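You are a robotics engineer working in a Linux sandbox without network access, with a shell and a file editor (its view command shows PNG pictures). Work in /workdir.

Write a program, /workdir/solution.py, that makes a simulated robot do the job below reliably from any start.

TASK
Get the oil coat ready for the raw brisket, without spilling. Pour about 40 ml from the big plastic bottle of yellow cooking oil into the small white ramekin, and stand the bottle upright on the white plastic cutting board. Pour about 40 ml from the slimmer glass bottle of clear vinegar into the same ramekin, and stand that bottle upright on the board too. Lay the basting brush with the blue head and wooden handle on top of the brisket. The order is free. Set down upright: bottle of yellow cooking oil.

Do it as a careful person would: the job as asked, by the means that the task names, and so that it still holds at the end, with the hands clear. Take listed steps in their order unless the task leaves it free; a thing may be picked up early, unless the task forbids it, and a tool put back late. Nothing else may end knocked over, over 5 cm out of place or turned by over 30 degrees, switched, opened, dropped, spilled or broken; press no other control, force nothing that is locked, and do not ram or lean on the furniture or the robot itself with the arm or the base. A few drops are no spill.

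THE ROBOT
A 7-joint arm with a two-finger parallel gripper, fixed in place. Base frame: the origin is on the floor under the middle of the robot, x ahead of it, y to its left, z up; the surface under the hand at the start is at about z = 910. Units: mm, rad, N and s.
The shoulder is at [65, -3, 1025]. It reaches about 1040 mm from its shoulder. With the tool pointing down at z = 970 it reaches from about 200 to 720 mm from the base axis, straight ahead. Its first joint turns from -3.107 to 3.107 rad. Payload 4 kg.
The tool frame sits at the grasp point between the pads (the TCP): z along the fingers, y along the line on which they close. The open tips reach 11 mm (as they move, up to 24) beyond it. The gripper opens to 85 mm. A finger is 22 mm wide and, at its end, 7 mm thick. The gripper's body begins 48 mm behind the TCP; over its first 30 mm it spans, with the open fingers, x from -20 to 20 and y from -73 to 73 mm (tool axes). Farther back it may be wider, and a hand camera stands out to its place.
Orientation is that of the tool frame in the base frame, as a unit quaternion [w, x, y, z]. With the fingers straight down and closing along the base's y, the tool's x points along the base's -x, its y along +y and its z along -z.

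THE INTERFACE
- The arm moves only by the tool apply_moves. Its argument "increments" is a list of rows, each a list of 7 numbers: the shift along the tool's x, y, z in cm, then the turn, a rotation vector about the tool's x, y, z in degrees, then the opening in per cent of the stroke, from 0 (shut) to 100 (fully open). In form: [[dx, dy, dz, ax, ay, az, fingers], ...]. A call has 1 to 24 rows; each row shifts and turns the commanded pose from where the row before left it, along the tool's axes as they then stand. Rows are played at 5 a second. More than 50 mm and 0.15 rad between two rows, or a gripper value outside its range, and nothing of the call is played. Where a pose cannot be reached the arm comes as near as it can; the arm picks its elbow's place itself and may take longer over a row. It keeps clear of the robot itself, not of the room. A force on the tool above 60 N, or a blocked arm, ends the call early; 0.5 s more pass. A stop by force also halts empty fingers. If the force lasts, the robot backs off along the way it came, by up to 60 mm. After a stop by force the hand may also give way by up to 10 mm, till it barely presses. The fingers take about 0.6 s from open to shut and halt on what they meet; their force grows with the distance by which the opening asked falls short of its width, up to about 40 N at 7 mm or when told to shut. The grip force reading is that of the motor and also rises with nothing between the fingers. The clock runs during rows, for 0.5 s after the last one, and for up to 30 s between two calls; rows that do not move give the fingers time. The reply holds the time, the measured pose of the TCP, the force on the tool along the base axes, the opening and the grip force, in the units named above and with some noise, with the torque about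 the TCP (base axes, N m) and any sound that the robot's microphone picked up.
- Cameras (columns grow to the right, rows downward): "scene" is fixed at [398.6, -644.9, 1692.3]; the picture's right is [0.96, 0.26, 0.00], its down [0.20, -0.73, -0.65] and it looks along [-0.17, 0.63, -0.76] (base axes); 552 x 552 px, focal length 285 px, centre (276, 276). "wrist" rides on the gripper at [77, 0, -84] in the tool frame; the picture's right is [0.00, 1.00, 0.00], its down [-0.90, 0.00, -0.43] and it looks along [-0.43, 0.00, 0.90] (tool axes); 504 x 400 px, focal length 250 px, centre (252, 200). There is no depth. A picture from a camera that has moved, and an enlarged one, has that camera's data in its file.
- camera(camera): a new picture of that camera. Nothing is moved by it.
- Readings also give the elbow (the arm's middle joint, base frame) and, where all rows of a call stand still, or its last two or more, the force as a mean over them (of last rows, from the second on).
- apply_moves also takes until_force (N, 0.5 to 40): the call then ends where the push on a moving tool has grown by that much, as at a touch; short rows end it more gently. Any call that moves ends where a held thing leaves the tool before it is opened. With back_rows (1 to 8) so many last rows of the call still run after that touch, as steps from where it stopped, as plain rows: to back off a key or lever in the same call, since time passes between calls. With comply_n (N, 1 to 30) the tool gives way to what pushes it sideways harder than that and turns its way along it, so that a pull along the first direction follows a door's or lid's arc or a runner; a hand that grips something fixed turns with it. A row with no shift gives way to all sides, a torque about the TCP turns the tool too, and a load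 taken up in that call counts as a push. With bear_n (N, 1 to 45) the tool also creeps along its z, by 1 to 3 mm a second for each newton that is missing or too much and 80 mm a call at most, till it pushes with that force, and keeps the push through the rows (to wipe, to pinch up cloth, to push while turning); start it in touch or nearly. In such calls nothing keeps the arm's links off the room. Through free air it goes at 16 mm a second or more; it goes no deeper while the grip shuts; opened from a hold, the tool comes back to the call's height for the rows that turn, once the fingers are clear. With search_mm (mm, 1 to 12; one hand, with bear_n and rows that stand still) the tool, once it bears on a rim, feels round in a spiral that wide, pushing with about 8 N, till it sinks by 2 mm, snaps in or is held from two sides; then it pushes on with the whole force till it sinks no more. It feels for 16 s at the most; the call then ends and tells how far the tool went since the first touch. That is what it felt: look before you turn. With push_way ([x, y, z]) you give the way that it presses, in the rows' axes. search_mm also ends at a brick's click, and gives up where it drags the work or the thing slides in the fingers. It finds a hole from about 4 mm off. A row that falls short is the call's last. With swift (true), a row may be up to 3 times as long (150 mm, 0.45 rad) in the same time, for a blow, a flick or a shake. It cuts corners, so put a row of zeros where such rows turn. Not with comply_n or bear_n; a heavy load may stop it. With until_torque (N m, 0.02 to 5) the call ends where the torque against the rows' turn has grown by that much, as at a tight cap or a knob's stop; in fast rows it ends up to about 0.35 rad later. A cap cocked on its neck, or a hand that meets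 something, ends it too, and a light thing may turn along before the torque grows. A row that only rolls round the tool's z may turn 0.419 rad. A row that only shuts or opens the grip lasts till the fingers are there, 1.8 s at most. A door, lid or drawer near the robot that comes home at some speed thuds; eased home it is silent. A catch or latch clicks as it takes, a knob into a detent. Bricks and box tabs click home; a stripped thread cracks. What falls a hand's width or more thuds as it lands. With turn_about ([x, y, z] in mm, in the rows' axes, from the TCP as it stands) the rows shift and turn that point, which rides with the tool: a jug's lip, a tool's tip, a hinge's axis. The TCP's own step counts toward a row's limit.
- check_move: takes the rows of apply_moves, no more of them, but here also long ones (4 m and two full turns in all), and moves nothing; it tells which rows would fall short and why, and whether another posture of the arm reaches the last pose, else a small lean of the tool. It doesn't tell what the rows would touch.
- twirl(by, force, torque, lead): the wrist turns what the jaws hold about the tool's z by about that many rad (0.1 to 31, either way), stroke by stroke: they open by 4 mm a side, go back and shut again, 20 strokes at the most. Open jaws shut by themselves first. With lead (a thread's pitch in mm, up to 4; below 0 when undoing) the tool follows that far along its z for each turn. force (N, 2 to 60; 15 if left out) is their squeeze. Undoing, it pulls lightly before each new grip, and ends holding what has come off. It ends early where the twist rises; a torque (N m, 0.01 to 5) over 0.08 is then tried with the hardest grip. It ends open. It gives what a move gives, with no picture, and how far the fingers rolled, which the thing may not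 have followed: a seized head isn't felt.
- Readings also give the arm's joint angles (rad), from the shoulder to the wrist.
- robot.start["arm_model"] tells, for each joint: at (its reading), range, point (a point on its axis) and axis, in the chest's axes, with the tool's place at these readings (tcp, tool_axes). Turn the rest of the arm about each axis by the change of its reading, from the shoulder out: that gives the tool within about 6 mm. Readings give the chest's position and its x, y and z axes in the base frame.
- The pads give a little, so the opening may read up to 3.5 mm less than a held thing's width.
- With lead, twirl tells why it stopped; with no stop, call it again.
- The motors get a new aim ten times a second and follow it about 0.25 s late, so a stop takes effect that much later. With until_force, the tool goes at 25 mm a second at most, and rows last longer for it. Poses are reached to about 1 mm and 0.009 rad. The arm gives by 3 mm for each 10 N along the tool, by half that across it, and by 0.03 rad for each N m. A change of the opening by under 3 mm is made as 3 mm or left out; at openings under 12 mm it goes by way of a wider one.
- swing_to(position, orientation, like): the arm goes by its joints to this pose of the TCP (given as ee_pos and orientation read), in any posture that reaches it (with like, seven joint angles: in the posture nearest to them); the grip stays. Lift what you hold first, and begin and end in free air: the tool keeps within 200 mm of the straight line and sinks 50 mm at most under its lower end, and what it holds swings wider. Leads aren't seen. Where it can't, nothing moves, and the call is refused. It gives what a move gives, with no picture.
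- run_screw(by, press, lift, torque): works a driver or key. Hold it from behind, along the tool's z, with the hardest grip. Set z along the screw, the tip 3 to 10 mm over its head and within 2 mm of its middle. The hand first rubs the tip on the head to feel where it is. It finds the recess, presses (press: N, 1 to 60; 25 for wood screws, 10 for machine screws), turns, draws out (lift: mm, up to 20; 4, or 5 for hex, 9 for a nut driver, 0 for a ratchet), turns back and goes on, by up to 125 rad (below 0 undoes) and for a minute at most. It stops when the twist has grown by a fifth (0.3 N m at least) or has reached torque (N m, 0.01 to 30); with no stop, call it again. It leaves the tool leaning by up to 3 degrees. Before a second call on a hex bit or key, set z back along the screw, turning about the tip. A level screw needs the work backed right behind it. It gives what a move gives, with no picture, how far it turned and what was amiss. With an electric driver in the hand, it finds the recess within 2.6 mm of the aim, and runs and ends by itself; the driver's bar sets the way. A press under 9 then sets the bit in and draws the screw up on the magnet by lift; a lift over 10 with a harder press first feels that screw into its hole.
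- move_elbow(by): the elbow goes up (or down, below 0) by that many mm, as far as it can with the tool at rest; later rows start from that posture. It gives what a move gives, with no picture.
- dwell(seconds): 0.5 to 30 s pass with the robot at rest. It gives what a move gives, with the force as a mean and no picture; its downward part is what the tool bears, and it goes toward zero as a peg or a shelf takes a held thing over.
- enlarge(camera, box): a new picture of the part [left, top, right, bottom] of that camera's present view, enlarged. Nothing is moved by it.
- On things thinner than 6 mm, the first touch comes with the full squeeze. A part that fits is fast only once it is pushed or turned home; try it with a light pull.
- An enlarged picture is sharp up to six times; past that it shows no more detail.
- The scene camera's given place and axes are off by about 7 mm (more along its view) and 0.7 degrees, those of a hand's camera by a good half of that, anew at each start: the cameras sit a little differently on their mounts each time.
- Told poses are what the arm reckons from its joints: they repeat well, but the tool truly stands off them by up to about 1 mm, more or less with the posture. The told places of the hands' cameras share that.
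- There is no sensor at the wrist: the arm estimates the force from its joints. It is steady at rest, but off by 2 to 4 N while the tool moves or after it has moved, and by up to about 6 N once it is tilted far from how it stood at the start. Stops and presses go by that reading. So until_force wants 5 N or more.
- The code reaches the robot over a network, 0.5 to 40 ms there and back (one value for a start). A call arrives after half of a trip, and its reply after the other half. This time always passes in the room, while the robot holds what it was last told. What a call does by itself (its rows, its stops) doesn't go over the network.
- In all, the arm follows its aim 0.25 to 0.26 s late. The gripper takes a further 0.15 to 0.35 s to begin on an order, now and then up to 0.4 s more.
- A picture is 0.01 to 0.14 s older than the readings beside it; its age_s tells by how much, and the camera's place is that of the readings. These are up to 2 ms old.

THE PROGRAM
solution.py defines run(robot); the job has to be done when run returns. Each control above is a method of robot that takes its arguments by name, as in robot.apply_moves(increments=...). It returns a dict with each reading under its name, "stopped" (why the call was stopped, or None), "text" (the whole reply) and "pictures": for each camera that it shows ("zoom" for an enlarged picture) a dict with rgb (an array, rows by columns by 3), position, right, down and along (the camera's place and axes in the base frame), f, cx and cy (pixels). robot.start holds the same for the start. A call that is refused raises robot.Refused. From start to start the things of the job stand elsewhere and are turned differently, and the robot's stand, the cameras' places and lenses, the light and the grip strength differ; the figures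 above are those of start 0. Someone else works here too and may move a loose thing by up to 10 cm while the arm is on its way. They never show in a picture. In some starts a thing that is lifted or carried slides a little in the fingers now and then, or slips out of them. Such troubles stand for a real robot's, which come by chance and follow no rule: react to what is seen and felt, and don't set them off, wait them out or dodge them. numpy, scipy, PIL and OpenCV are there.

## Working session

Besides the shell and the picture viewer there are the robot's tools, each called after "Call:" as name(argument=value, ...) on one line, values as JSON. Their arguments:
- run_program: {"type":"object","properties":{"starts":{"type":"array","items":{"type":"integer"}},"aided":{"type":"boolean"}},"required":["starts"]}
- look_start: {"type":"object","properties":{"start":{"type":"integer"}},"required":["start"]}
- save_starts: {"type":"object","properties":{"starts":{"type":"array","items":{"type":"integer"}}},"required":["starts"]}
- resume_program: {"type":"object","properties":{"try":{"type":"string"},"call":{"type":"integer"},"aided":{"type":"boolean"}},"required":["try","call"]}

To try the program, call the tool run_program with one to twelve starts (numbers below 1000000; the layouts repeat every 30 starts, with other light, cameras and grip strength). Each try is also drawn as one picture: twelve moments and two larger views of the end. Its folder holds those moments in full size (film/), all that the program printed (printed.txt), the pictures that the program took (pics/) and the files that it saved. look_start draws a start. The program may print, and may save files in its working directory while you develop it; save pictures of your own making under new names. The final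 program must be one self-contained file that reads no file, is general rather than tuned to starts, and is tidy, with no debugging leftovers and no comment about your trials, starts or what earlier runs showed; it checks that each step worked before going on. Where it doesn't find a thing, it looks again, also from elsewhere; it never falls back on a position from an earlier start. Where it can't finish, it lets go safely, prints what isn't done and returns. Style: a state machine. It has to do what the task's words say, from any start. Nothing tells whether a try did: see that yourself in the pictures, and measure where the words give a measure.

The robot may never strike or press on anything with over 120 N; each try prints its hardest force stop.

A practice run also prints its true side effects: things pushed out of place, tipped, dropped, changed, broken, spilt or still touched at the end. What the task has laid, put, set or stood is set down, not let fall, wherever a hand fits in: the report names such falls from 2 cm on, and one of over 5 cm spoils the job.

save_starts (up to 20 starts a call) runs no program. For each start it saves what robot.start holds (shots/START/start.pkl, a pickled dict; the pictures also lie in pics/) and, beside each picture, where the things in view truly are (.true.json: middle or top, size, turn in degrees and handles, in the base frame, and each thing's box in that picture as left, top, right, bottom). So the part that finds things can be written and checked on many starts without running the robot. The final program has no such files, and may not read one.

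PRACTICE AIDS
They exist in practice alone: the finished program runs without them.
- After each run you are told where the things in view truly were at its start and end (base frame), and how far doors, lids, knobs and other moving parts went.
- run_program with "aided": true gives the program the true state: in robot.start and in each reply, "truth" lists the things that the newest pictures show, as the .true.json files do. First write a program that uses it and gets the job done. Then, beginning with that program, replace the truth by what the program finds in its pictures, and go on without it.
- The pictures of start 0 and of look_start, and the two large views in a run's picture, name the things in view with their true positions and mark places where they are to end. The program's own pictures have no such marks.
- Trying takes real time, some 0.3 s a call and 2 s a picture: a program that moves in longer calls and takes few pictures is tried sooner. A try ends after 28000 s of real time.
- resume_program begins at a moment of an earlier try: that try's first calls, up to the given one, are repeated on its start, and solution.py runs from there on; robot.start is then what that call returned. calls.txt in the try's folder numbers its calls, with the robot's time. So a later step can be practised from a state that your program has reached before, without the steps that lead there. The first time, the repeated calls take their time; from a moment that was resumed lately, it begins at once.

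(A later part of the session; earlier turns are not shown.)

```bash
cd /workdir; cat src/f_job.py; cat dev/log.py
```

```text
# ---------------------------------------------------------------- the job

class State(Enum):
    SURVEY = auto()
    CHOOSE = auto()
    GRASP = auto()
    POUR = auto()
    STAND = auto()
    PICK_BRUSH = auto()
    LAY_BRUSH = auto()
    RECOVER = auto()
    FINISH = auto()


def survey_states(shoulder, round_number):
    """Hand states on two arcs from which the wrist camera overlooks the counter; each round stands a little aside."""
    aside = round_number % 3
    arcs = []
    for radius, z, pitch, azimuths, skew in ((350, 1390, 41, np.linspace(75, -90, 12), 40),
                                             (380, 1370, 60, np.linspace(-45, 45, 8), np.linspace(-30, 20, 8))):
        azimuths = azimuths - 5 * aside
        xy = shoulder[:2] + (radius + 10 * aside) * heading(np.radians(azimuths))[:, :2]
        arcs.append(np.column_stack(np.broadcast_arrays(*xy.T, z - 8 * aside, *np.radians(
            np.broadcast_arrays(azimuths + skew, pitch, 0)))))
    return np.vstack(arcs)


class Job:
    """The state machine. Each state does one step, checks it and names the next state; Trouble leads to RECOVER."""
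    MOST_TROUBLES = 12
    MOST_ATTEMPTS = 5

    def __init__(self, robot):
        self.robot = robot
        self.kin = Kinematics(robot.start)
        self.room = Room(self.kin)
        self.planner = Planner(self.kin, self.room)
        self.arm = Arm(robot, self.kin)
        self.mount, self.balance = np.zeros(6), np.ones(3)
        self.views, self.surveys, self.fresh, self.mapped = [], 0, False, False
        self.board = self.ramekin = self.brisket = self.brush = self.faces = None
        self.feet, self.poured, self.brush_laid = {}, {OIL: 0.0, VINEGAR: 0.0}, False
        self.plan, self.hold, self.brush_held = None, None, None
        self.troubles, self.attempts, self.in_doubt = 0, Counter(), False

    def run(self):
        steps = {State.SURVEY: self.survey, State.CHOOSE: self.choose, State.GRASP: self.grasp, State.POUR: self.pour,
                 State.STAND: self.stand, State.PICK_BRUSH: self.pick_brush, State.LAY_BRUSH: self.lay_brush,
                 State.RECOVER: self.recover}
        state = State.SURVEY
        while state is not State.FINISH:
            try:
                state = steps[state]()
            except (Trouble, self.robot.Refused) as trouble:
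                print(f"{state.name}: {trouble}")
                self.troubles, self.in_doubt = self.troubles + 1, True
                if isinstance(trouble, Lost):
                    self.hold = self.brush_held = None
                state = State.RECOVER if self.troubles < self.MOST_TROUBLES + 8 else State.FINISH
        self.finish()

    # ------------------------------------------------------------ helpers

    def look(self):
        return View(self.robot.camera(camera="wrist")["pictures"]["wrist"], self.mount, self.balance)

    def swing(self, joints, spheres):
        route = self.planner.swing_route(self.arm.joints, joints, spheres)
        if route is None:
            raise Trouble("no free way for the arm")
        for posture in route[1:]:
            self.arm.swing(posture)

    def move(self, *states, **options):
        return self.arm.glide(np.vstack([self.arm.state(), *states]), **options)

    def place_bottle(self, bottle, foot):
        self.feet[bottle] = foot
        self.room.set_thing(bottle.name, foot, bottle.tiers)

    def place_ramekin(self, foot):
        self.ramekin = foot
        self.room.set_thing("ramekin", foot, [(RAMEKIN_RADIUS, RAMEKIN_HEIGHT)])

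    def support(self, place):
        return COUNTER + BOARD_THICKNESS * on_board(self.board, place[:2])

    def needs_pour(self, bottle):
        return self.poured[bottle] < DOSE_ML - 7

    def stands_on_board(self, bottle):
        return bottle in self.feet and on_board(self.board, self.feet[bottle][:2], bottle.tiers[0][0] - 10)

    def open_work(self):
        work = [f"pour the {bottle.name}" for bottle in (OIL, VINEGAR) if self.needs_pour(bottle)]
        work += [f"stand the {bottle.name} on the board" for bottle in (OIL, VINEGAR) if not self.stands_on_board(bottle)]
        return work + ["lay the brush on the brisket"] * (not self.brush_laid)

    # ------------------------------------------------------------ looking round and choosing

    def survey(self):
        """Looks over the counter and finds the things anew."""
        if not self.surveys:
            self.arm.shift(max(0, COUNTER + 352 - self.arm.tcp[2]) * UP, step=30)
            near = np.linalg.norm(Chart([], Room.CELL).places() - self.kin.shoulder[:2], axis=-1) < 200
            self.room.set_clutter(np.where(near, 0.0, 330.0))
        states = survey_states(self.kin.shoulder, self.surveys)
        self.surveys += 1
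        postures = self.kin.inverse(*poses_of(states), 1)
        self.swing(postures[0], hand_spheres(STROKE))
        pictures = [self.look().picture]
        for posture in postures[1:]:
            self.arm.swing(posture)
            pictures.append(self.look().picture)
        self.balance = white_balance([hide_fingers(View(picture)) for picture in pictures])
        self.views = [hide_fingers(View(picture, self.mount, self.balance)) for picture in pictures]
        self.find_things()
        self.fresh, self.mapped, self.in_doubt = True, False, False
        return State.CHOOSE

    def find_things(self):
        views = self.views
        (board, board_score), (ramekin, ramekin_score) = find_board(views), find_ramekin(views)
        if board_score < 0.35 or ramekin_score < 0.25:
            raise Trouble("the board or the ramekin is not in sight")
        self.mount, self.board, ramekin, agree = calibrate(views, board, ramekin)
        if agree < 0.5:
            raise Trouble("the outlines of the board and the ramekin are not clear")
        self.feet, self.room.things = {}, {}
        self.place_ramekin(np.array([*ramekin, COUNTER]))
        foot, score = find_vinegar(views, self.board)
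        if score > 0.15:
            self.place_bottle(VINEGAR, foot)
        foot, score = find_oil(views, self.board)
        if score > 0.22:
            foot, self.faces = fit_oil(views, foot)
            self.place_bottle(OIL, foot)
        brisket, score = find_brisket(views)
        top = surface_height(views, brisket) if score > 0.4 else None
        self.brisket = None if top is None else (brisket, top)
        self.brush_laid = top is not None and brush_lies_at(views, brisket, top)
        brush, score = find_brush(Chart(views, 3.0), 10.0, np.radians(np.arange(0, 360, 5)))
        self.brush = brush if score > 0.25 else None

    def choose(self):
        """Picks the next step that has room: the oil, the vinegar, then the brush."""
        if self.fresh and not self.open_work() or self.troubles >= self.MOST_TROUBLES:
            return State.FINISH
        if not self.mapped:
            self.room.set_clutter(map_clutter(self.views, self.room.things, self.board, self.kin.shoulder))
            self.mapped = True
        pouring = [bottle for bottle in (OIL, VINEGAR) if self.needs_pour(bottle)]
        choices = [(bottle, True) for bottle in pouring[:1]]
        choices += [(bottle, False) for bottle in (VINEGAR, OIL) if not self.stands_on_board(bottle)]
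        if len(self.feet) == 2 or self.troubles > 1:
            for bottle, to_pour in choices:
                if bottle in self.feet and self.attempts[bottle] < self.MOST_ATTEMPTS:
                    azimuth = self.planner.grip(bottle, self.feet[bottle], self.faces if bottle is OIL else None,
                                                self.ramekin if to_pour else None)
                    if azimuth is not None:
                        self.plan = bottle, azimuth, to_pour
                        return State.GRASP
            if not (self.brush_laid or self.brush is None or self.brisket is None
                    or self.attempts["brush"] >= self.MOST_ATTEMPTS):
                return State.PICK_BRUSH
        if not self.fresh:
            return State.SURVEY
        self.attempts["look again"] += 1
        if self.attempts["look again"] > 3:
            return State.FINISH
        raise Trouble("something is not in sight or cannot be got at")

    # ------------------------------------------------------------ the bottles

    def sight_bottle(self, bottle, foot, from_above):
        """The foot of a standing bottle as the wrist camera sees it now, which must be about where it was."""
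        centre, upright = foot + bottle.ring_height * UP, hand_axes(self.arm.state()[3])
        ring = find_ring(hide_fingers(self.look()) if from_above else self.look(), bottle, centre, upright,
                         UP if from_above else upright[:, 2], 30.0)
        if ring is None or np.linalg.norm(ring - centre) > 14:
            raise Trouble(f"the {bottle.name} does not stand where it was expected")
        return np.array([*ring[:2], foot[2]])

    def ring_in_hand(self, view, bottle, expected):
        tcp, axes = self.arm.tcp, self.arm.axes
        ring = find_ring(view, bottle, tcp + axes @ expected, axes, axes[:, 2], 25.0)
        if ring is None:
            raise Trouble(f"the {bottle.name}'s neck is not where it should be in the hand")
        return axes.T @ (ring - tcp)

    def check_hold(self, view):
        """Follows the held bottle by its ring, and objects when it has slid or leans too far."""
        hold = self.hold
        if self.arm.gap < hold.bottle.grip_width - 8:
            raise Slid(f"the {hold.bottle.name} has slid in the fingers")
        hold.ring = self.ring_in_hand(view, hold.bottle, hold.ring + hold.bias) - hold.bias
        if hold.axis()[0] < np.cos(np.radians(16)):
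            raise Slid(f"the {hold.bottle.name} leans in the fingers")

    def grasp(self):
        """Comes to a bottle from the side, looking at each stage, grips it and lifts it."""
        (bottle, azimuth, to_pour), arm = self.plan, self.arm
        self.attempts[bottle] += 1
        self.fresh, foot = False, self.feet[bottle]
        if bottle is OIL:
            azimuth -= np.clip(wrap(azimuth - self.faces, np.pi / 2), -0.045, 0.045)
        self.swing(self.planner.side_joints(self.planner.approach(bottle, foot, azimuth)[0])[0], hand_spheres(STROKE))
        for stage in (1, 2, 3):
            foot = self.sight_bottle(bottle, foot, from_above=stage == 1)
            self.move(self.planner.approach(bottle, foot, azimuth)[stage], step=18)
        self.place_bottle(bottle, foot)
        if bottle.come_down:
            arm.shift(-(bottle.come_down + 3) * UP, step=3, until_force=6)
        arm.fingers(0)
        if abs(arm.gap - bottle.grip_width) > 5:
            raise Trouble(f"the fingers did not close well on the {bottle.name}")
        lever = np.array([foot[2] + bottle.ring_height - arm.tcp[2], 0, bottle.grip_short])
        ring = self.ring_in_hand(self.look(), bottle, lever)
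        self.hold = Hold(bottle, lever, ring - lever)
        arm.shift(Planner.LIFT * UP, step=8)
        try:
            self.check_hold(self.look())
            if self.hold.ring[0] < lever[0] - 8:
                raise Slid(f"the {bottle.name} did not come up with the hand")
        except Trouble:
            self.touch_down(0, Planner.LIFT + 10)
            self.hold = None
            raise
        return State.POUR if to_pour else State.STAND

    def aim(self, view, reaches, most_shift):
        """Finds the ramekin's foot, as this view has it, close to where it was."""
        foot, agree = fit_ramekin(view, self.ramekin, reaches)
        if agree < 0.5 or np.linalg.norm((foot - self.ramekin)[:2]) > most_shift:
            raise Trouble("the ramekin is not where it was expected")
        return foot

    def pour(self):
        """Brings the bottle over the ramekin, aims by the wrist camera, pours the dose and tips the bottle back."""
        bottle = self.hold.bottle
        pour, route = self.planner.pour_route(self.arm.state(), self.planner.pours(self.hold, self.ramekin))
        if pour is None:
            raise Trouble(f"no room to pour the {bottle.name}")
        self.arm.glide(route)
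        try:
            self.check_hold(self.look())
            if self.move(pour.states(np.linspace(bottle.ready_tilt, bottle.dry_tilt, 5)), step=8, until_force=14):
                raise Trouble("something is in the way at the ramekin")
            view = self.look()
            self.check_hold(view)
            rim = self.aim(view, (14, 7, 3, 2), 18) + RAMEKIN_HEIGHT * UP
            pour.target = view.on_plane(view.project(rim), COUNTER + RAMEKIN_HEIGHT) - RAMEKIN_HEIGHT * UP
            self.place_ramekin(pour.target)
            self.dose(pour)
        except Lost:
            raise
        except Trouble:
            self.tip_back(pour)
            raise
        self.tip_back(pour)
        return State.STAND

    def tip_back(self, pour):
        tilt = np.degrees(np.arccos(self.arm.aim[1][2, 0]))
        self.move(pour.states(np.linspace(tilt, pour.hold.bottle.ready_tilt, 5)), pour.entry(), step=20)

    def dose(self, pour):
        """Tips on in small steps while watching the level rise, stops short of the dose, and tops up if need be."""
        arm, bottle = self.arm, pour.hold.bottle

        def gauge(tilt):
            arm.play(zip(*poses_of(pour.states(tilt))))
            view = self.look()
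            foot = self.aim(view, (5, 2), 12)
            volume = read_volume(view, foot)
            if volume is None and sum(self.poured.values()) > 10:
                raise Trouble("the level in the ramekin cannot be read")
            self.check_hold(view)
            return volume or 0.0, not any(self.poured.values()) and oil_shows(view, foot)

        tilt = bottle.dry_tilt
        before = gauge(tilt)[0] - self.poured[bottle] if any(self.poured.values()) else 0.0
        while self.needs_pour(bottle):
            record, running = [(arm.time, self.poured[bottle])], False
            while True:
                volume, stream = gauge(tilt)
                poured = self.poured[bottle] = max(0.0, volume - before)
                since, earlier = record[-min(2, len(record))]
                flow = max(0.0, (poured - earlier) / (arm.time - since), (poured - record[-1][1]) / (arm.time - record[-1][0]))
                record.append((arm.time, poured))
                running = running or stream or poured > record[0][1] + 2
                if poured + 1.1 * flow >= DOSE_ML - 0.5:
                    break
                if flow < 1.0 + (DOSE_ML - poured) / 12:
                    tilt += bottle.tilt_steps[int(running)]
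                if tilt > bottle.last_tilt:
                    raise Trouble(f"no more {bottle.name} comes")
            arm.play(zip(*poses_of(pour.states(tilt - 5))))
            arm.rest(1.5)
            self.poured[bottle] = gauge(tilt - 5)[0] - before
            tilt -= 1.5
        print(f"poured {self.poured[bottle]:.0f} ml of {bottle.name}")

    def spots(self, bottle):
        """(cost, foot) of free places on the board; best near its ends and away from the brush."""
        spots, reach = [], BOARD_SIZE / 2 - bottle.tiers[0][0] - 30
        for along, across in product((-1, -0.5, 0, 0.5, 1), (-1, 0, 1)):
            place = self.board[:2] + turn(2, self.board[2])[:2, :2] @ (reach * [along, across])
            cost = 0.8 * (1 - abs(along)) + 0.2 * abs(across)
            if self.brush is not None and not self.brush_laid:
                cost += max(0, 260 - np.linalg.norm(place - self.brush[:2])) / 40
            spots.append((cost, np.array([*place, COUNTER + BOARD_THICKNESS])))
        return spots

    def touch_down(self, quickly, slowly):
        """Lowers the held thing till it bears on something."""
        if not (quickly > 0 and self.arm.shift(-quickly * UP, step=5, until_force=5)
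                or self.arm.shift(-slowly * UP, step=1.7, until_force=5)):
            self.arm.shift((max(0, quickly) + slowly) * UP)
            raise Trouble("the held thing did not touch down")

    def stand(self):
        """Carries the bottle to the board (or else back), sets it down by touch, lets go and sees that it stands."""
        arm, hold, bottle = self.arm, self.hold, self.hold.bottle
        self.attempts["set down"] += 1
        for spots in [self.spots(bottle), [(0.0, self.feet[bottle])]][self.attempts["set down"] > 2:]:
            foot, route = self.planner.stand_route(arm.state(), hold, spots)
            if route is not None:
                break
        else:
            raise Trouble(f"no room to stand the {bottle.name}")
        arm.glide(route)
        with suppress(Trouble):
            self.check_hold(self.look())
        self.move([*route[-1, :5], -np.clip(hold.axis()[1], -0.25, 0.25)])
        self.touch_down((arm.tcp + arm.axes @ hold.point(0) - foot)[2] - 10, 30)
        foot = np.array([*(arm.tcp + arm.axes @ hold.point(0))[:2], foot[2]])
        self.hold, self.attempts["set down"], azimuth = None, 0, route[-1, 3]
        arm.fingers(100)
        self.place_bottle(bottle, foot)
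        arm.shift(Planner.RISE * UP, step=8)
        self.move(self.planner.approach(bottle, foot, azimuth)[0], step=15)
        self.place_bottle(bottle, self.sight_bottle(bottle, foot, from_above=True))
        if bottle is OIL:
            self.faces = azimuth
        return State.SURVEY if self.in_doubt else State.CHOOSE

    # ------------------------------------------------------------ the brush

    def brush_spheres(self):
        """Spheres round the hand and the brush that it holds."""
        (tcp, axes), brush, support = self.brush_held
        points = [*brush[:2], support + 6] + np.linspace(-0.5, 0.5, 7)[:, None] * BRUSH_LENGTH * heading(brush[2])
        return np.vstack([hand_spheres(20.0), np.column_stack([(points - tcp) @ axes, np.full(7, 22.0)])])

    def pick_brush(self):
        """Looks at the brush from just above, pinches its handle and lifts it."""
        arm, brush = self.arm, self.brush
        self.attempts["brush"] += 1
        self.fresh, support = False, self.support(brush)
        grip = self.planner.brush_grip(brush, support, self.board)
        if grip is None:
            raise Trouble("no room to take the brush")
        arm.opening = 100.0
        self.swing(self.planner.top_joints(*grip)[0], hand_spheres(STROKE))
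        chart = Chart([hide_fingers(self.look())], 1.0, brush[:2] - 160, (320, 320))
        seen, score = find_brush(chart, support - COUNTER + 9, brush[2] + np.radians(np.arange(-12, 12.5, 1)))
        if score < 0.15 or np.linalg.norm(seen[:2] - brush[:2]) > 15:
            raise Trouble("the brush does not lie where it was expected")
        spin = turn(2, seen[2] - brush[2])
        tcp, axes = [*seen[:2], 0] + spin @ (grip[0] - [*brush[:2], 0]), spin @ grip[1]
        arm.opening = 42.0
        arm.line(tcp - 0.6 * Planner.HOVER * axes[:, 2], axes)
        arm.line(tcp - 12 * axes[:, 2], axes, step=15)
        arm.shift(16 * axes[:, 2], step=1.5, until_force=5)
        arm.line(arm.tcp + 2.5 * UP, axes)
        arm.fingers(0)
        if not 7 < arm.gap < 24:
            raise Trouble("the fingers did not close on the brush's handle")
        self.brush_held = arm.aim, seen, support
        arm.shift(15 * UP, step=8)
        arm.line(tcp - Planner.HOVER * axes[:, 2], axes)
        if arm.gap < 7:
            raise Lost("the brush did not come along")
        return State.LAY_BRUSH

    def lay_brush(self):
        """Brings the brush over the brisket, lowers it to just above the meat and lets go."""
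        arm, (brisket, top) = self.arm, self.brisket
        self.attempts["set down"] += 1
        lay = self.planner.brush_lay(*self.brush_held, brisket, top + 4, arm.joints)
        if self.attempts["set down"] > 2:
            lay = self.brush_held[0]
        if lay is None:
            raise Trouble("no room to lay the brush down")
        tcp, axes = lay
        self.swing(self.planner.top_joints(tcp, axes)[0], self.brush_spheres())
        if arm.gap < 7:
            raise Lost("the brush has left the fingers")
        arm.line(tcp - 15 * axes[:, 2], axes)
        arm.shift(15 * axes[:, 2], step=1.5, until_force=5)
        self.brush_held, self.attempts["set down"] = None, 0
        arm.fingers(45)
        arm.shift(10 * UP)
        arm.line(tcp - Planner.HOVER * axes[:, 2], axes)
        arm.fingers(100)
        return State.SURVEY

    # ------------------------------------------------------------ when something goes wrong

    def back_out(self):
        """Draws the open hand up and back from whatever is between the fingers, as far as there is room."""
        arm, spheres = self.arm, hand_spheres(STROKE)
        for shift in (36 * UP, -Planner.BACK_OFF * arm.axes[:, 2], 80 * UP):
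            tcp, axes = arm.aim
            shares = np.linspace(0, 1, 9)
            joints = self.kin.inverse(tcp + shares[:, None] * shift, np.array([axes] * 9), np.sign(arm.joints[5]))
            gaps = self.room.clearance(joints, spheres[spheres[:, 2] < -50])
            free = np.logical_and.accumulate(gaps >= min(gaps[0] - 1, 10))
            if free[1]:
                arm.shift(shares[free][-1] * shift, step=12)

    def recover(self):
        """Puts down what is held, clears the hand and looks again."""
        if self.hold is not None or self.brush_held is not None:
            if self.attempts["set down"] >= 5:
                return State.FINISH
            return State.STAND if self.hold is not None else State.LAY_BRUSH
        self.arm.fingers(100)
        self.back_out()
        return State.SURVEY if self.troubles < self.MOST_TROUBLES else State.FINISH

    def finish(self):
        work = self.open_work()
        print("Not done: " + "; ".join(work) if work else "The job is done.")


def run(robot):
    Job(robot).run()


# ---- dev logging
import time as _time, pickle as _pickle
_D=[]
np.set_printoptions(precision=1,suppress=True,linewidth=200)
_NM={'oil':'bottle of cooking oil','vinegar':'bottle of vinegar','ramekin':'rub bowl','brush':'basting brush','brisket':'raw beef brisket','board':'meat board'}
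_T={}; _K={}; Job.MOST_TROUBLES=3; _J=[]; _F=open('log.txt','w')
def _p(*a): print(*a,file=_F,flush=True)
def _note(truth):
    for t in truth or []:
        c=np.array(t.get('centre',t.get('top')),float); old=_T.get(t['name']); j=_J[0]
        held=j.hold is not None and _NM[j.hold.bottle.name]==t['name'] or (j.brush_held is not None and t['name']==_NM['brush'])
        if old is not None and t['name'] in _NM.values() and not held and np.linalg.norm(c-old['c'])>3: _p('   TRUTH',t['name'],old['c'],'->',c,'tilt',t.get('tilt'),'at',j.arm.time)
        _T[t['name']]=dict(t,c=c)
def _err(n,p):
    t=_T.get(_NM[n]); return None if t is None or p is None else np.asarray(p)[:2]-t['c'][:2]
def _look(self):
    r=self.robot.camera(camera='wrist'); _note(r.get('truth'))
    _D.append(dict(t=self.arm.time,tcp=self.arm.tcp,axes=self.arm.axes,mount=self.mount,balance=self.balance,state=_K.get('state'),bottle=self.hold and self.hold.bottle.name,ramekin=self.ramekin,truth={n:(t['c'],t.get('yaw'),t.get('tilt')) for n,t in _T.items() if n in _NM.values()})); _pickle.dump(_D,open('looks.pkl','wb'))
    return View(r['pictures']['wrist'],self.mount,self.balance)
Job.look=_look
def _wrap(owner,name,after):
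    get=owner.get if isinstance(owner,dict) else lambda n:getattr(owner,n); f=get(name)
    def g(*a,**k):
        t0=_time.process_time(); r=f(*a,**k); after(a,r,round(_time.process_time()-t0,1)); return r
    if isinstance(owner,dict): owner[name]=g
    else: setattr(owner,name,g)
def _state(n):
    f=getattr(Job,n)
    def g(self):
        if not _J: _J.append(self); _note(self.robot.start.get('truth'))
        _K['state']=n; _p('==',n,self.arm.time,'cpu',round(_time.process_time()))
        try: return f(self)
        except Exception as e: _p('!!',n,repr(e),self.arm.time); raise
    setattr(Job,n,g)
for _n in ('survey','choose','grasp','pour','stand','pick_brush','lay_brush','recover'): _state(_n)
_G=globals(); _r=lambda x:None if x is None else round(float(x),2)
for _n in ('find_board','find_ramekin','find_oil','find_vinegar','find_brush','find_brisket'): _wrap(_G,_n,lambda a,r,t,n=_n:_p('  ',n,r[0],_r(r[1]),'cpu',t))
_wrap(_G,'calibrate',lambda a,r,t:_p('   mount',r[0][:3],np.degrees(r[0][3:])*10,_r(r[3])))
_wrap(_G,'find_ring',lambda a,r,t:a[5]>26 and _p('   ring',None if r is None else a[3].T@(r-a[2]),'vs truth',None if r is None or _err(a[1].name,r) is None else a[3].T@np.r_[_err(a[1].name,r),0]))
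_wrap(_G,'fit_ramekin',lambda a,r,t:(_K.update(agree=_r(r[1])),len(a[2])>2 and _p('   ramekin',r[0]-a[1],_r(r[1]),'vs truth',_err('ramekin',r[0]))))
_wrap(_G,'read_volume',lambda a,r,t:_p('   t',_J[0].arm.time,'tilt',_r(np.degrees(np.arccos(_J[0].arm.axes[2,0]))),'ml',_r(r),'peak',_r(wall_profile(*a[:2])[1].max()),'gap',_J[0].arm.gap,'ring',_J[0].hold.ring,'ram',a[1]-_J[0].ramekin,_K['agree']))
_wrap(Job,'find_things',lambda a,r,t:_p('   errors',*[(n,_err(n,p)) for n,p in (('board',a[0].board),('ramekin',a[0].ramekin),('oil',a[0].feet.get(OIL)),('vinegar',a[0].feet.get(VINEGAR)),('brush',a[0].brush))],'brisket',a[0].brisket,'laid',a[0].brush_laid,'cpu',t))
def _hold(a,r,t):
    j=a[0]; tr=_T.get(_NM[j.hold.bottle.name])
    if abs(j.arm.axes[2,0])>0.36: _p('   hold ring',j.hold.ring,'bias',j.hold.bias,'gap',j.arm.gap,'mid',j.hold.point(j.hold.bottle.height/2),'true',None if tr is None else (j.arm.axes.T@(tr['c']-j.arm.tcp),tr.get('tilt')))
_wrap(Job,'check_hold',_hold)
_wrap(Arm,'fingers',lambda a,r,t:_p('   fingers',a[1],'gap',a[0].gap,'tcp',a[0].tcp,'t',a[0].time))
_wrap(Arm,'swing',lambda a,r,t:_p('   swing',np.round(a[1],2).tolist(),'off',round(np.abs(a[0].joints-a[1]).max(),2),'t',a[0].time))
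_wrap(Arm,'play',lambda a,r,t:r and _p('   touch',a[0].tcp,a[0].force))
_wrap(Planner,'grip',lambda a,r,t:_p('   grip',a[1].name,None if r is None else np.degrees(r).round(),'pour' if a[4] is not None else 'park','cpu',t))
_wrap(Planner,'pour_route',lambda a,r,t:r[0] is not None and _p('   pour az',np.degrees([r[0].azimuth,r[0].pitch]),r[0].side,r[0].height,'gap',a[0].pour_clearance([r[0]]),'legs',len(r[1])-1,'cpu',t))
_wrap(Planner,'stand_route',lambda a,r,t:r[0] is not None and _p('   stand',r[0],np.degrees(r[1][-1,3]).round(),'legs',len(r[1])-1,'cpu',t))
_wrap(Planner,'brush_grip',lambda a,r,t:_p('   brush grip',r and (r[0],np.round(r[1][:,2],2).tolist()),'cpu',t))
_wrap(Planner,'brush_lay',lambda a,r,t:_p('   brush lay',r and (r[0],np.round(r[1][:,2],2).tolist()),'cpu',t))
_wrap(Room,'set_clutter',lambda a,r,t:np.save('clutter.npy',a[1]))
```

```bash
cd /workdir; ls runs runs/024* ; cat dev/t15.py dev/t16.py dev/plantest.py dev/ed.py dev/lg.sh dev/crop.py dev/picat.py
```

```text
runs:
003_start0
004_start0
005_start27
006_start0
007_start0
008_start0
009_start0
010_start0
011_start0
012_start0
012_start11
012_start13
012_start2
012_start21
012_start4
013_start18
013_start25
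013_start3
013_start9
014_start18
014_start25
014_start3
014_start9
015_start1
015_start16
015_start2
015_start20
015_start21
015_start28
015_start4
015_start7
016_start1
017_start10
017_start15
017_start16
017_start2
017_start20
017_start21
017_start23
017_start28
017_start4
017_start7
018_start13
018_start3
019_start25
019_start3
020_start3
021_start3
022_start3
023_start3
024_start25
024_start3

runs/024_start25:
calls.txt
clutter.npy
film
film.png
log.txt
looks.pkl
pics
printed.txt
solution.py

runs/024_start3:
calls.txt
clutter.npy
film
film.png
log.txt
looks.pkl
pics
printed.txt
solution.py
exec(open('/workdir/dev/vis.py').read())
from picat import cams
run=sys.argv[1]; D=pickle.load(open(run+'/looks.pkl','rb')); C=cams(run)
for d,(t,f) in zip(D,C):
    if d['state']=='pour' and abs(d['axes'][2,0])<0.35:
        v=View(load(f),d['mount'],d['balance']); t0=time.time(); foot,ag=fit_ramekin(v,d['ramekin'],(14,7,3,2)); foot2,ag2=fit_ramekin(v,d['ramekin'],(4,2))
        print(t,d['bottle'],foot-d['ramekin'],round(ag,2),foot2-d['ramekin'],round(ag2,2),read_volume(v,foot2),np.sum(inner_wall(v,foot2,yellow(v.rgb),np.arange(1.,44))>0.35),round(time.time()-t0,2))
exec(open('/workdir/dev/vis.py').read())
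from picat import cams
print(sorted({round(json.load(open(f))['f']) for f in glob.glob('shots/*/pics/000_wrist.json')}))
def prof(v,foot,img):
    heights=np.arange(1.0,36.0,0.25); tone=inner_wall(v,foot,img,heights)
    rise=np.ma.masked_invalid(tone[8:]-tone[:-8]); p=np.where(rise.count(1)>=12,np.ma.median(rise,axis=1).filled(0),0)
    p=ndimage.gaussian_filter1d(p,1.5); h=heights[4:-4]
    pk=[i for i in range(1,len(p)-1) if p[i]>=p[i-1] and p[i]>p[i+1] and p[i]>0.04]
    return ' '.join('%.1f:%.2f'%(h[i],p[i]) for i in sorted(pk,key=lambda i:-p[i])[:3])
for run,spans in (('runs/024_start3',[(112,123),(191,199),(328,330),(472,476)]),('runs/024_start25',[(111,125)])):
    D=pickle.load(open(run+'/looks.pkl','rb')); C=cams(run)
    for d,(t,f) in zip(D,C):
        if any(a<t<b for a,b in spans):
            v=View(load(f),d['mount'],d['balance']); foot,ag=fit_ramekin(v,d['ramekin'],(5,2)); L=np.log(v.rgb+5)
            print(t,'%.2f'%np.degrees(np.arccos(d['axes'][2,0])),np.sum(inner_wall(v,foot,yellow(v.rgb),np.arange(1.,44))>0.35),'| B',prof(v,foot,L[...,2]).ljust(30),'| R',prof(v,foot,L[...,0]).ljust(30),'| R+B',prof(v,foot,L[...,0]+L[...,2]))
exec(open('dev/vis.py').read())
st=pickle.load(open('shots/0/start.pkl','rb')); kin=Kinematics(st)
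class R: start=st
for s in map(int,sys.argv[1:]):
    T=truth_of(s); j=Job(R); H,Rk,o=kitchen(list(T.values())); t0=time.process_time()
    j.room.set_clutter(np.load(f'dev/H{s}.npy') if os.path.exists(f'dev/H{s}.npy') else H); P=j.planner
    j.board=np.r_[T['meat board']['top'][:2],np.radians(T['meat board']['yaw'])]
    j.place_ramekin(np.r_[T['rub bowl']['centre'][:2],910.])
    for b in (OIL,VINEGAR): j.place_bottle(b,np.r_[T[NM[b.name]]['centre'][:2],910.])
    j.faces=np.radians(T[NM['oil']]['yaw']); tb=T.get(NM['brush'])
    j.brush=np.r_[tb['centre'][:2],np.radians(tb['yaw'])] if tb else np.r_[Rk@[550,300]+o,j.board[2]]
    j.brisket=(np.r_[Rk@[541,-225]+o,j.board[2]-np.radians(111)],955.); j.mapped=True; out=[]; q=kin.inverse(*poses_of(survey_states(kin.shoulder,0)[-1:]),1)[0]
    for k in range(6):
        nxt=j.choose()
        if nxt is State.GRASP:
            b,az,tp=j.plan; j.attempts[b]+=1; ap=P.approach(b,j.feet[b],az); hold=Hold.planned(b); stt=raised(ap[-1],30)
            r=P.swing_route(q,P.side_joints(ap[0])[0],hand_spheres(85)); out+=[f'| {b.name[:3]} sw{None if r is None else len(r)-1} az{np.degrees(az):.0f} g{P.grip_clearance(b,j.feet[b])[np.argmin(abs(P.AZIMUTHS-az))]:.0f}']
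            if tp:
                pour,route=P.pour_route(stt,P.pours(hold,j.ramekin)); 
                if pour is None: out+=['NOPOUR']; break
                stt=pour.entry(); j.poured[b]=40; out+=[f'P(az{np.degrees(pour.azimuth):.0f} p{np.degrees(pour.pitch):.0f} s{pour.side} h{pour.height:.0f} g{P.pour_clearance([pour])[0]:.0f} L{len(route)-1} z{route[:,2].max()-910:.0f})']
            foot,route=P.stand_route(stt,hold,j.spots(b))
            if foot is None: out+=['NOSTAND']; break
            j.place_bottle(b,foot); out+=[f'S{((foot[:2]-o)@Rk).round()} L{len(route)-1}']; q=P.side_joints(P.approach(b,foot,route[-1,3])[0])[0]
            if b is OIL: j.faces=route[-1,3]
        elif nxt is State.PICK_BRUSH:
            g=P.brush_grip(j.brush,910.,j.board)
            if g is None: out+=['NOBRUSH']; break
            q1=P.top_joints(*g)[0]; r=P.swing_route(q,q1,hand_spheres(85)); j.brush_held=(g,j.brush,910.); l=P.brush_lay(*j.brush_held,*j.brisket,q1)
            r2=P.swing_route(q1,P.top_joints(*l)[0],j.brush_spheres()) if l else None
            out+=[f'| brush sw{None if r is None else len(r)-1} lean{np.degrees(np.arccos(-g[1][2,2])):.0f}/{np.degrees(g[1][2,1]):.0f} sw{None if r2 is None else len(r2)-1}']; break
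        else: out+=[nxt]; break
    print(s,*out,'OPEN' if len(j.open_work())>1 else '',round(time.process_time()-t0),flush=True)
def sub(f,a,b):
    s=open(f).read(); assert s.count(a)==1,(f,s.count(a),a); open(f,'w').write(s.replace(a,b))
def block(f,a,b,new):
    s=open(f).read(); assert s.count(a)==1,(f,a); i=s.index(a); j=s.index(b,i+1) if b else len(s); open(f,'w').write(s[:i]+new+s[j:])
A,B,C,D,E,F=(f'/workdir/src/{n}.py' for n in ('a_head','b_plan','c_arm','d_view','e_find','f_job'))
#!/bin/bash
# compact log: drops finder lines, swings and dosing lines without change
grep -v "find_\|   swing" $1/log.txt | sed 's/array(//g;s/np.float64//g' | awk '/^   t /{k=$6; if(k==last|| (k!="None" && last!="None" && (k-last<0.7&&last-k<0.7))){skip++; next}; last=k; print substr($0,1,130); next} {last="x"; print}' | cut -c1-${2:-190}
exec(open('/workdir/dev/vis.py').read())
from picat import cams
# usage: crop.py run t t t run t ...   : ramekin crops with the fitted rim and the unrolled wall
ims=[]
for a in sys.argv[1:]:
    if not a[0].isdigit(): run=a; D=pickle.load(open(run+'/looks.pkl','rb')); C=cams(run); continue
    i=int(np.argmin([abs(t-float(a)) for t,f in C])); d=D[i]; v=View(load(C[i][1]),d['mount'],d['balance'])
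    foot,ag=fit_ramekin(v,d['ramekin'],(14,7,3,2)); im=cv2.resize(u8(v.rgb),None,fx=2,fy=2,interpolation=cv2.INTER_CUBIC)
    for p in circle(foot,44.5,foot[2]+43,90):
        if v.depth(p)>15: cv2.circle(im,tuple(np.int32(2*v.project(p)).tolist()),1,(255,0,0),-1)
    im=np.ascontiguousarray(im[:440,-360:] if d['axes'][2,1]<0 else im[:440,:360])
    h,pr=wall_profile(v,foot); cv2.putText(im,'%s %.2f pk%.2f z%.1f'%(a,ag,pr.max(),h[pr.argmax()]),(5,430),0,0.6,(0,255,255),2)
    ims.append(im)
mont(ims,min(len(ims),4 if len(ims)<=8 else 5),scale=1 if len(ims)<=8 else .85)
import sys,glob
def cams(run):
    t=[float(l.split()[1]) for l in open(run+'/calls.txt') if l.split()[-1]=='camera']
    f=sorted(glob.glob(run+'/pics/*.png'),key=lambda f:int(f.split('/')[-1].split('_')[0]))[2:]
    assert len(t)==len(f),(len(t),len(f))
    return list(zip(t,f))
def picat(run,t): return min(cams(run),key=lambda c:abs(c[0]-t))[1]
if __name__=='__main__': print(*[picat(sys.argv[1],float(t)) for t in sys.argv[2:]])
```

```bash
cd /workdir; cat dev/vis.py; cat runs/024_start3/printed.txt | cut -c1-250 | head -40; dev/lg.sh runs/024_start3 150 | sed -n 1,150p
```

```text
import sys,pickle,json,time,glob,os
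from PIL import Image
for f in ('src/a_head.py','src/b_plan.py','src/c_arm.py','src/d_view.py','src/e_find.py','src/f_job.py','dev/truth.py'):
    if os.path.exists('/workdir/'+f): exec(compile(open('/workdir/'+f).read(),f,'exec'))
sys.path.insert(0,'/workdir/dev'); from mont import mont
np.set_printoptions(precision=2,suppress=True,linewidth=200)
def load(f):
    p=json.load(open(f[:-4]+'.json')); p={k:(np.array(v) if isinstance(v,list) else v) for k,v in p.items()}
    p['rgb']=np.array(Image.open(f).convert('RGB')); return p
def truth_of(s): return {t['name']:t for t in json.load(open(f'/workdir/shots/{s%30}/pics/000_scene.true.json'))['things']}
def u8(x): return np.clip(np.nan_to_num(x),0,255).astype(np.uint8)
DBG={}
RUNS={int(r.split('start')[1]):r for r in sorted(glob.glob('/workdir/runs/01[67]_start*'))}; RUNS=dict(sorted(RUNS.items()))
def survey_pics(s): return [load(f) for f in sorted(glob.glob(RUNS[s]+'/pics/*wrist.png'))[1:17]]
NM={'oil':'bottle of cooking oil','vinegar':'bottle of vinegar','ramekin':'rub bowl','brush':'basting brush','brisket':'raw beef brisket','board':'meat board'}
poured 42 ml of oil
POUR: the level in the ramekin cannot be read
POUR: the level in the ramekin cannot be read
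POUR: the level in the ramekin cannot be read
Not done: pour the vinegar; lay the brush on the brisket
== survey 0.0 cpu 1
   mount [-1.4 -1.8 -5.8] [0.6 0.3 1.4] 0.85
   errors ('board', [ 0.7, -1. ])) ('ramekin', [-0.4, -1.7])) ('oil', [-3.1, -2.5])) ('vinegar', [ 0., -3.])) ('brush', [0., 0.])) brisket ([ 635.1, -
== choose 37.1 cpu 14
   pour az [65.  0.] 1 112.0 gap [31.3] legs 2 cpu 0.2
   grip oil 65.0 pour cpu 0.9
== grasp 37.1 cpu 34
   ring [0.  2.7 4.7] vs truth [0.  1.1 1.1]
   ring [-0.7  0.4  0. ] vs truth [0.  1.5 1.1]
   ring [-0.3 -0.4 -0. ] vs truth [0.  1.1 1.1]
   touch [ 576.2  158.9 1121.5] [-1.6  1.4 -1.5]
   fingers 0 gap 82.3 tcp [ 575.7  158.1 1122.7] t 88.0
   hold ring [61.6 -0.   3. ] bias [0.1 0.8 0. ] gap 82.3 mid [-69.4   0.    3. ] true ([-69.8,  -0.7,   2.9]), 0)
== pour 89.4 cpu 35
   pour az [65.  0.] 1 112.0 gap [30.7] legs 2 cpu 0.1
   hold ring [59.  -7.2  3. ] bias [0.1 0.8 0. ] gap 80.8 mid [-71.5   4.4   3. ] true ([-73.7,   4.1,  -1.3]), 60)
   ramekin [ 1.1 -2.4  1.5] 1.0 vs truth [ 0.7 -4.1]
   t 100.8 tilt 88.04 ml None peak 0.05 gap 80.4 ring [59.9 -7.   3. ] ram [-0.7 -1.5  1.4] 1.0
   t 116.5 tilt 100.02 ml 14.03 peak 0.51 gap 80.4 ring [59.7 -7.3  3. ] ram [-1.1 -3.   1. ] 1.0
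   t 117.3 tilt 100.02 ml 19.16 peak 0.78 gap 80.4 ring [59.8 -7.1  3. ] ram [-1.2 -3.2  0.9] 0.97
   t 118.1 tilt 100.02 ml 27.39 peak 0.83 gap 80.4 ring [59.8 -6.8  3. ] ram [-1.2 -3.1  0.9] 0.99
   t 118.9 tilt 100.02 ml 37.54 peak 0.81 gap 80.4 ring [59.9 -6.9  3. ] ram [-1.2 -3.2  1. ] 0.97
   t 122.4 tilt 94.93 ml 42.11 peak 0.48 gap 80.4 ring [59.9 -6.9  3. ] ram [-1.1 -2.7  1.1] 1.0
== stand 125.5 cpu 38
   stand [501. 595. 921.] 65.0 legs 2 cpu 0.2
   hold ring [60.5 -7.4  3. ] bias [0.1 0.8 0. ] gap 80.4 mid [-69.9   4.3   3. ] true ([-72. ,   3. ,  -1.7]), 5)
   touch [ 501.9  594.6 1137.8] [-1.3  1.  -1.1]
   fingers 100 gap 85.3 tcp [ 501.6  594.4 1138.1] t 139.6
   TRUTH bottle of cooking oil [ 503.  593. 1092.] -> [ 494.  589. 1064.] tilt 0 at 144.3
   ring [  0.   -1.8 -12.8] vs truth [ 0.   1.6 -1.1]
== choose 144.3 cpu 38
   pour az [-65.   0.] -1 100.0 gap [27.3] legs 2 cpu 0.1
   grip vinegar -30.0 pour cpu 1.0
== grasp 144.3 cpu 39
   ring [ 0.  -0.7 -0.8] vs truth [0.  1.9 0.7]
   ring [-0.2  0.9 -0. ] vs truth [0.  2.8 0.7]
   ring [ 0.  -0.2 -0. ] vs truth [0.  2.6 0.7]
   fingers 0 gap 65.5 tcp [ 491.4  260.1 1036.8] t 160.4
   hold ring [90.2  0.2 -2. ] bias [ 0.3  2.6 -0. ] gap 65.5 mid [-10.3   0.   -2. ] true ([-9.9, -0.4, -1.9]), 0)
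== pour 161.8 cpu 39
   pour az [-65.   0.] -1 100.0 gap [27.3] legs 2 cpu 0.1
   hold ring [89.8 -1.4 -2. ] bias [ 0.3  2.6 -0. ] gap 65.5 mid [-10.7  -0.1  -2. ] true ([-9.9, -0.2, -1.7]), 51)
   ramekin [-1.9  3.5  3.8] 1.0 vs truth [-0.5  0.9]
   t 172.5 tilt 73.0 ml 39.1 peak 0.35 gap 65.5 ring [89.3 -0.2 -2. ] ram [-3.6  2.8  3.6] 1.0
   t 183.2 tilt 79.12 ml 38.24 peak 0.36 gap 65.5 ring [89.5 -0.4 -2. ] ram [-3.   2.3  2.9] 1.0
   t 192.2 tilt 84.69 ml 35.28 peak 0.61 gap 65.5 ring [89.4 -0.8 -2. ] ram [-3.1  2.3  2.8] 1.0
   t 192.9 tilt 84.59 ml 38.69 peak 0.69 gap 65.5 ring [89.2 -0.5 -2. ] ram [-3.1  2.3  2.8] 1.0
   t 193.8 tilt 85.32 ml 43.42 peak 0.67 gap 65.5 ring [89.4 -0.6 -2. ] ram [-2.9  2.2  2.6] 1.0
   t 194.6 tilt 85.32 ml 49.25 peak 0.7 gap 65.5 ring [89.5 -0.7 -2. ] ram [-2.9  2.2  2.6] 1.0
   t 195.4 tilt 85.34 ml 54.11 peak 0.7 gap 65.5 ring [89.6 -0.8 -2. ] ram [-2.9  2.1  2.6] 1.0
   t 196.2 tilt 85.32 ml 57.74 peak 0.63 gap 65.5 ring [89.4 -0.8 -2. ] ram [-2.9  2.1  2.6] 1.0
   t 197.9 tilt 85.55 ml 61.07 peak 0.15 gap 65.5 ring [89.5 -0.8 -2. ] ram [-2.9  2.1  2.6] 1.0
   t 198.7 tilt 85.63 ml None peak 0.11 gap 65.5 ring [89.2 -1.  -2. ] ram [-3.   2.2  2.6] 1.0
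!! pour Trouble('the level in the ramekin cannot be read') 201.4
== recover 201.4 cpu 44
== stand 201.4 cpu 44
   stand [433.3 362.2 921. ] -20.0 legs 1 cpu 0.2
   hold ring [90.7  0.3 -2. ] bias [ 0.3  2.6 -0. ] gap 65.5 mid [-9.8  0.  -2. ] true ([-9.5, -0.5, -2. ]), 0)
   touch [ 434.1  363.  1047.4] [-0.9  0.8 -8.5]
   fingers 100 gap 85.3 tcp [ 434.1  363.  1047.5] t 213.0
   TRUTH bottle of vinegar [ 432.  364. 1069.] -> [ 432.  365. 1037.] tilt 0 at 217.9
   ring [0.  2.2 0.8] vs truth [0.  3.6 1.4]
== survey 217.9 cpu 44
   mount [-0.8 -0.6 -5.7] [-0.6  1.   1.6] 0.89
   errors ('board', [ 0.6, -0.9])) ('ramekin', [-0.3, -1.6])) ('oil', [1.7, 2.3])) ('vinegar', [ 0.5, -2.5])) ('brush', [ 0., -3.])) brisket ([ 635.3,
== choose 262.3 cpu 57
   pour az [-45.   0.] 1 100.0 gap [27.3] legs 1 cpu 0.1
   grip vinegar -20.0 pour cpu 1.1
== grasp 262.3 cpu 76
   ring [ 0.   1.5 -1.3] vs truth [ 0.   3.7 -0. ]
   ring [-0.2 -0.5 -0. ] vs truth [ 0.   3.2 -0. ]
   ring [-0.4  0.2 -0. ] vs truth [ 0.   3.4 -0. ]
   fingers 0 gap 65.5 tcp [ 432.8  361.  1048.3] t 311.0
   TRUTH bottle of vinegar [ 432.  365. 1037.] -> [ 432.  362. 1038.] tilt 1 at 311.0
   hold ring [90.2  0.  -2. ] bias [-0.5  4.6  0. ] gap 65.5 mid [-10.3   0.   -2. ] true ([-10. ,  -0.2,  -1. ]), 1)
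== pour 312.4 cpu 77
   pour az [-45.   0.] 1 100.0 gap [27.3] legs 1 cpu 0.1
   hold ring [90.8 -1.1 -2. ] bias [-0.5  4.6  0. ] gap 65.5 mid [-9.7 -0.1 -2. ] true ([-10.8,  -0.8,  -1.5]), 53)
   ramekin [-4.9  3.3  3.2] 1.0 vs truth [-5.2  1.7]
   t 322.9 tilt 72.89 ml 77.48 peak 0.72 gap 65.5 ring [90.5 -1.8 -2. ] ram [-1.5  3.4  3. ] 1.0
   t 326.2 tilt 74.61 ml 78.77 peak 0.69 gap 65.5 ring [90.9 -1.8 -2. ] ram [-1.3  3.5  2.8] 1.0
   t 328.6 tilt 75.87 ml 77.38 peak 0.72 gap 65.5 ring [91.1 -1.7 -2. ] ram [-1.6  3.7  3. ] 1.0
   t 329.4 tilt 76.28 ml None peak 0.15 gap 65.5 ring [91.1 -1.7 -2. ] ram [-1.7  3.8  2.9] 1.0
!! pour Trouble('the level in the ramekin cannot be read') 331.9
== recover 331.9 cpu 79
== stand 331.9 cpu 79
   stand [433.4 425.8 921. ] -15.0 legs 2 cpu 0.3
   hold ring [90.   0.4 -2. ] bias [-0.5  4.6  0. ] gap 65.5 mid [-10.5   0.   -2. ] true ([-9.8, -0.9, -0.9]), 1)
   touch [ 433.3  425.5 1047.8] [-2.8  0.5 -8.6]
   fingers 100 gap 85.3 tcp [ 433.3  425.5 1047.8] t 342.7
   TRUTH bottle of vinegar [ 432.  427. 1067.] -> [ 433.  428. 1037.] tilt 0 at 347.6
   ring [0.  1.2 0.8] vs truth [ 0.   3.5 -0. ]
== survey 347.6 cpu 79
   mount [-1.2 -1.1 -6.6] [-0.5  0.3  0.9] 0.87
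   errors ('board', [ 1.6, -0.8])) ('ramekin', [-0.1, -1.9])) ('oil', [2.9, 2.7])) ('vinegar', [ 2. , -0.5])) ('brush', [ 0., -3.])) brisket ([ 635.2,
== choose 391.5 cpu 92
   pour az [70.  0.] 1 100.0 gap [27.3] legs 2 cpu 0.1
   grip vinegar 110.0 pour cpu 1.0
== grasp 391.5 cpu 109
   ring [ 0.  -0.9 -0.5] vs truth [ 0.   0.8 -1.6]
   ring [0.3 0.3 0. ] vs truth [ 0.   1.1 -1.6]
   ring [0.1 0.2 0. ] vs truth [ 0.   1.3 -1.6]
   fingers 0 gap 64.9 tcp [ 433.6  429.4 1047.6] t 438.6
   hold ring [90.5 -0.4 -2. ] bias [0.2 0.9 0. ] gap 64.9 mid [-10.  -0.  -2.] true ([-9.9, -0.7, -1.8]), 0)
== pour 440.0 cpu 110
   pour az [70.  0.] 1 100.0 gap [27.3] legs 2 cpu 0.1
   hold ring [89.9  0.4 -2. ] bias [0.2 0.9 0. ] gap 64.9 mid [-10.6   0.   -2. ] true ([-10.3,  -0.9,  -1.6]), 52)
   ramekin [-0.5 -4.1  2.6] 1.0 vs truth [-0.6 -6. ]
   t 451.2 tilt 72.77 ml 76.38 peak 0.79 gap 64.9 ring [89.8  0.6 -2. ] ram [-2.  -2.6  2.5] 1.0
   t 460.9 tilt 78.58 ml 77.14 peak 0.74 gap 64.9 ring [89.8  0.2 -2. ] ram [-2.4 -3.   2.6] 1.0
   t 472.4 tilt 85.35 ml 78.18 peak 0.79 gap 64.9 ring [90.   0.2 -2. ] ram [-2.5 -3.6  2.2] 1.0
   t 473.2 tilt 85.98 ml 82.69 peak 0.84 gap 64.9 ring [90.1  0.1 -2. ] ram [-2.4 -3.6  2.1] 1.0
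   t 474.1 tilt 85.98 ml 87.68 peak 0.25 gap 64.9 ring [90.3  0.4 -2. ] ram [-2.5 -3.7  2.2] 1.0
   t 475.7 tilt 85.98 ml None peak 0.13 gap 64.9 ring [90.2  0.5 -2. ] ram [-2.4 -3.6  2.1] 1.0
!! pour Trouble('the level in the ramekin cannot be read') 478.5
== recover 478.5 cpu 114
== stand 478.5 cpu 114
   stand [434.4 426.  921. ] 110.0 legs 2 cpu 0.2
   hold ring [90.6 -0.1 -2. ] bias [0.2 0.9 0. ] gap 64.9 mid [-9.9 -0.  -2. ] true ([-10.2,  -0.5,  -1. ]), 0)
   touch [ 433.8  426.5 1047.7] [-1.1  0.7 -2.9]
   fingers 100 gap 85.3 tcp [ 433.9  426.5 1047.6] t 489.6
   TRUTH bottle of vinegar [ 434.  426. 1067.] -> [ 433.  425. 1037.] tilt 0 at 494.5
   ring [ 0.  -0.4 -0.7] vs truth [ 0.   0.9 -1.6]
== survey 494.5 cpu 114
   mount [-1.8 -1.9 -6.7] [0.1 0.  1.5] 0.87
   errors ('board', [ 1.4, -0.8])) ('ramekin', [ 0.1, -1.7])) ('oil', [2.5, 1.6])) ('vinegar', [2., 0.])) ('brush', [ 0., -3.])) brisket ([ 636.2, -22
== choose 536.8 cpu 127
```

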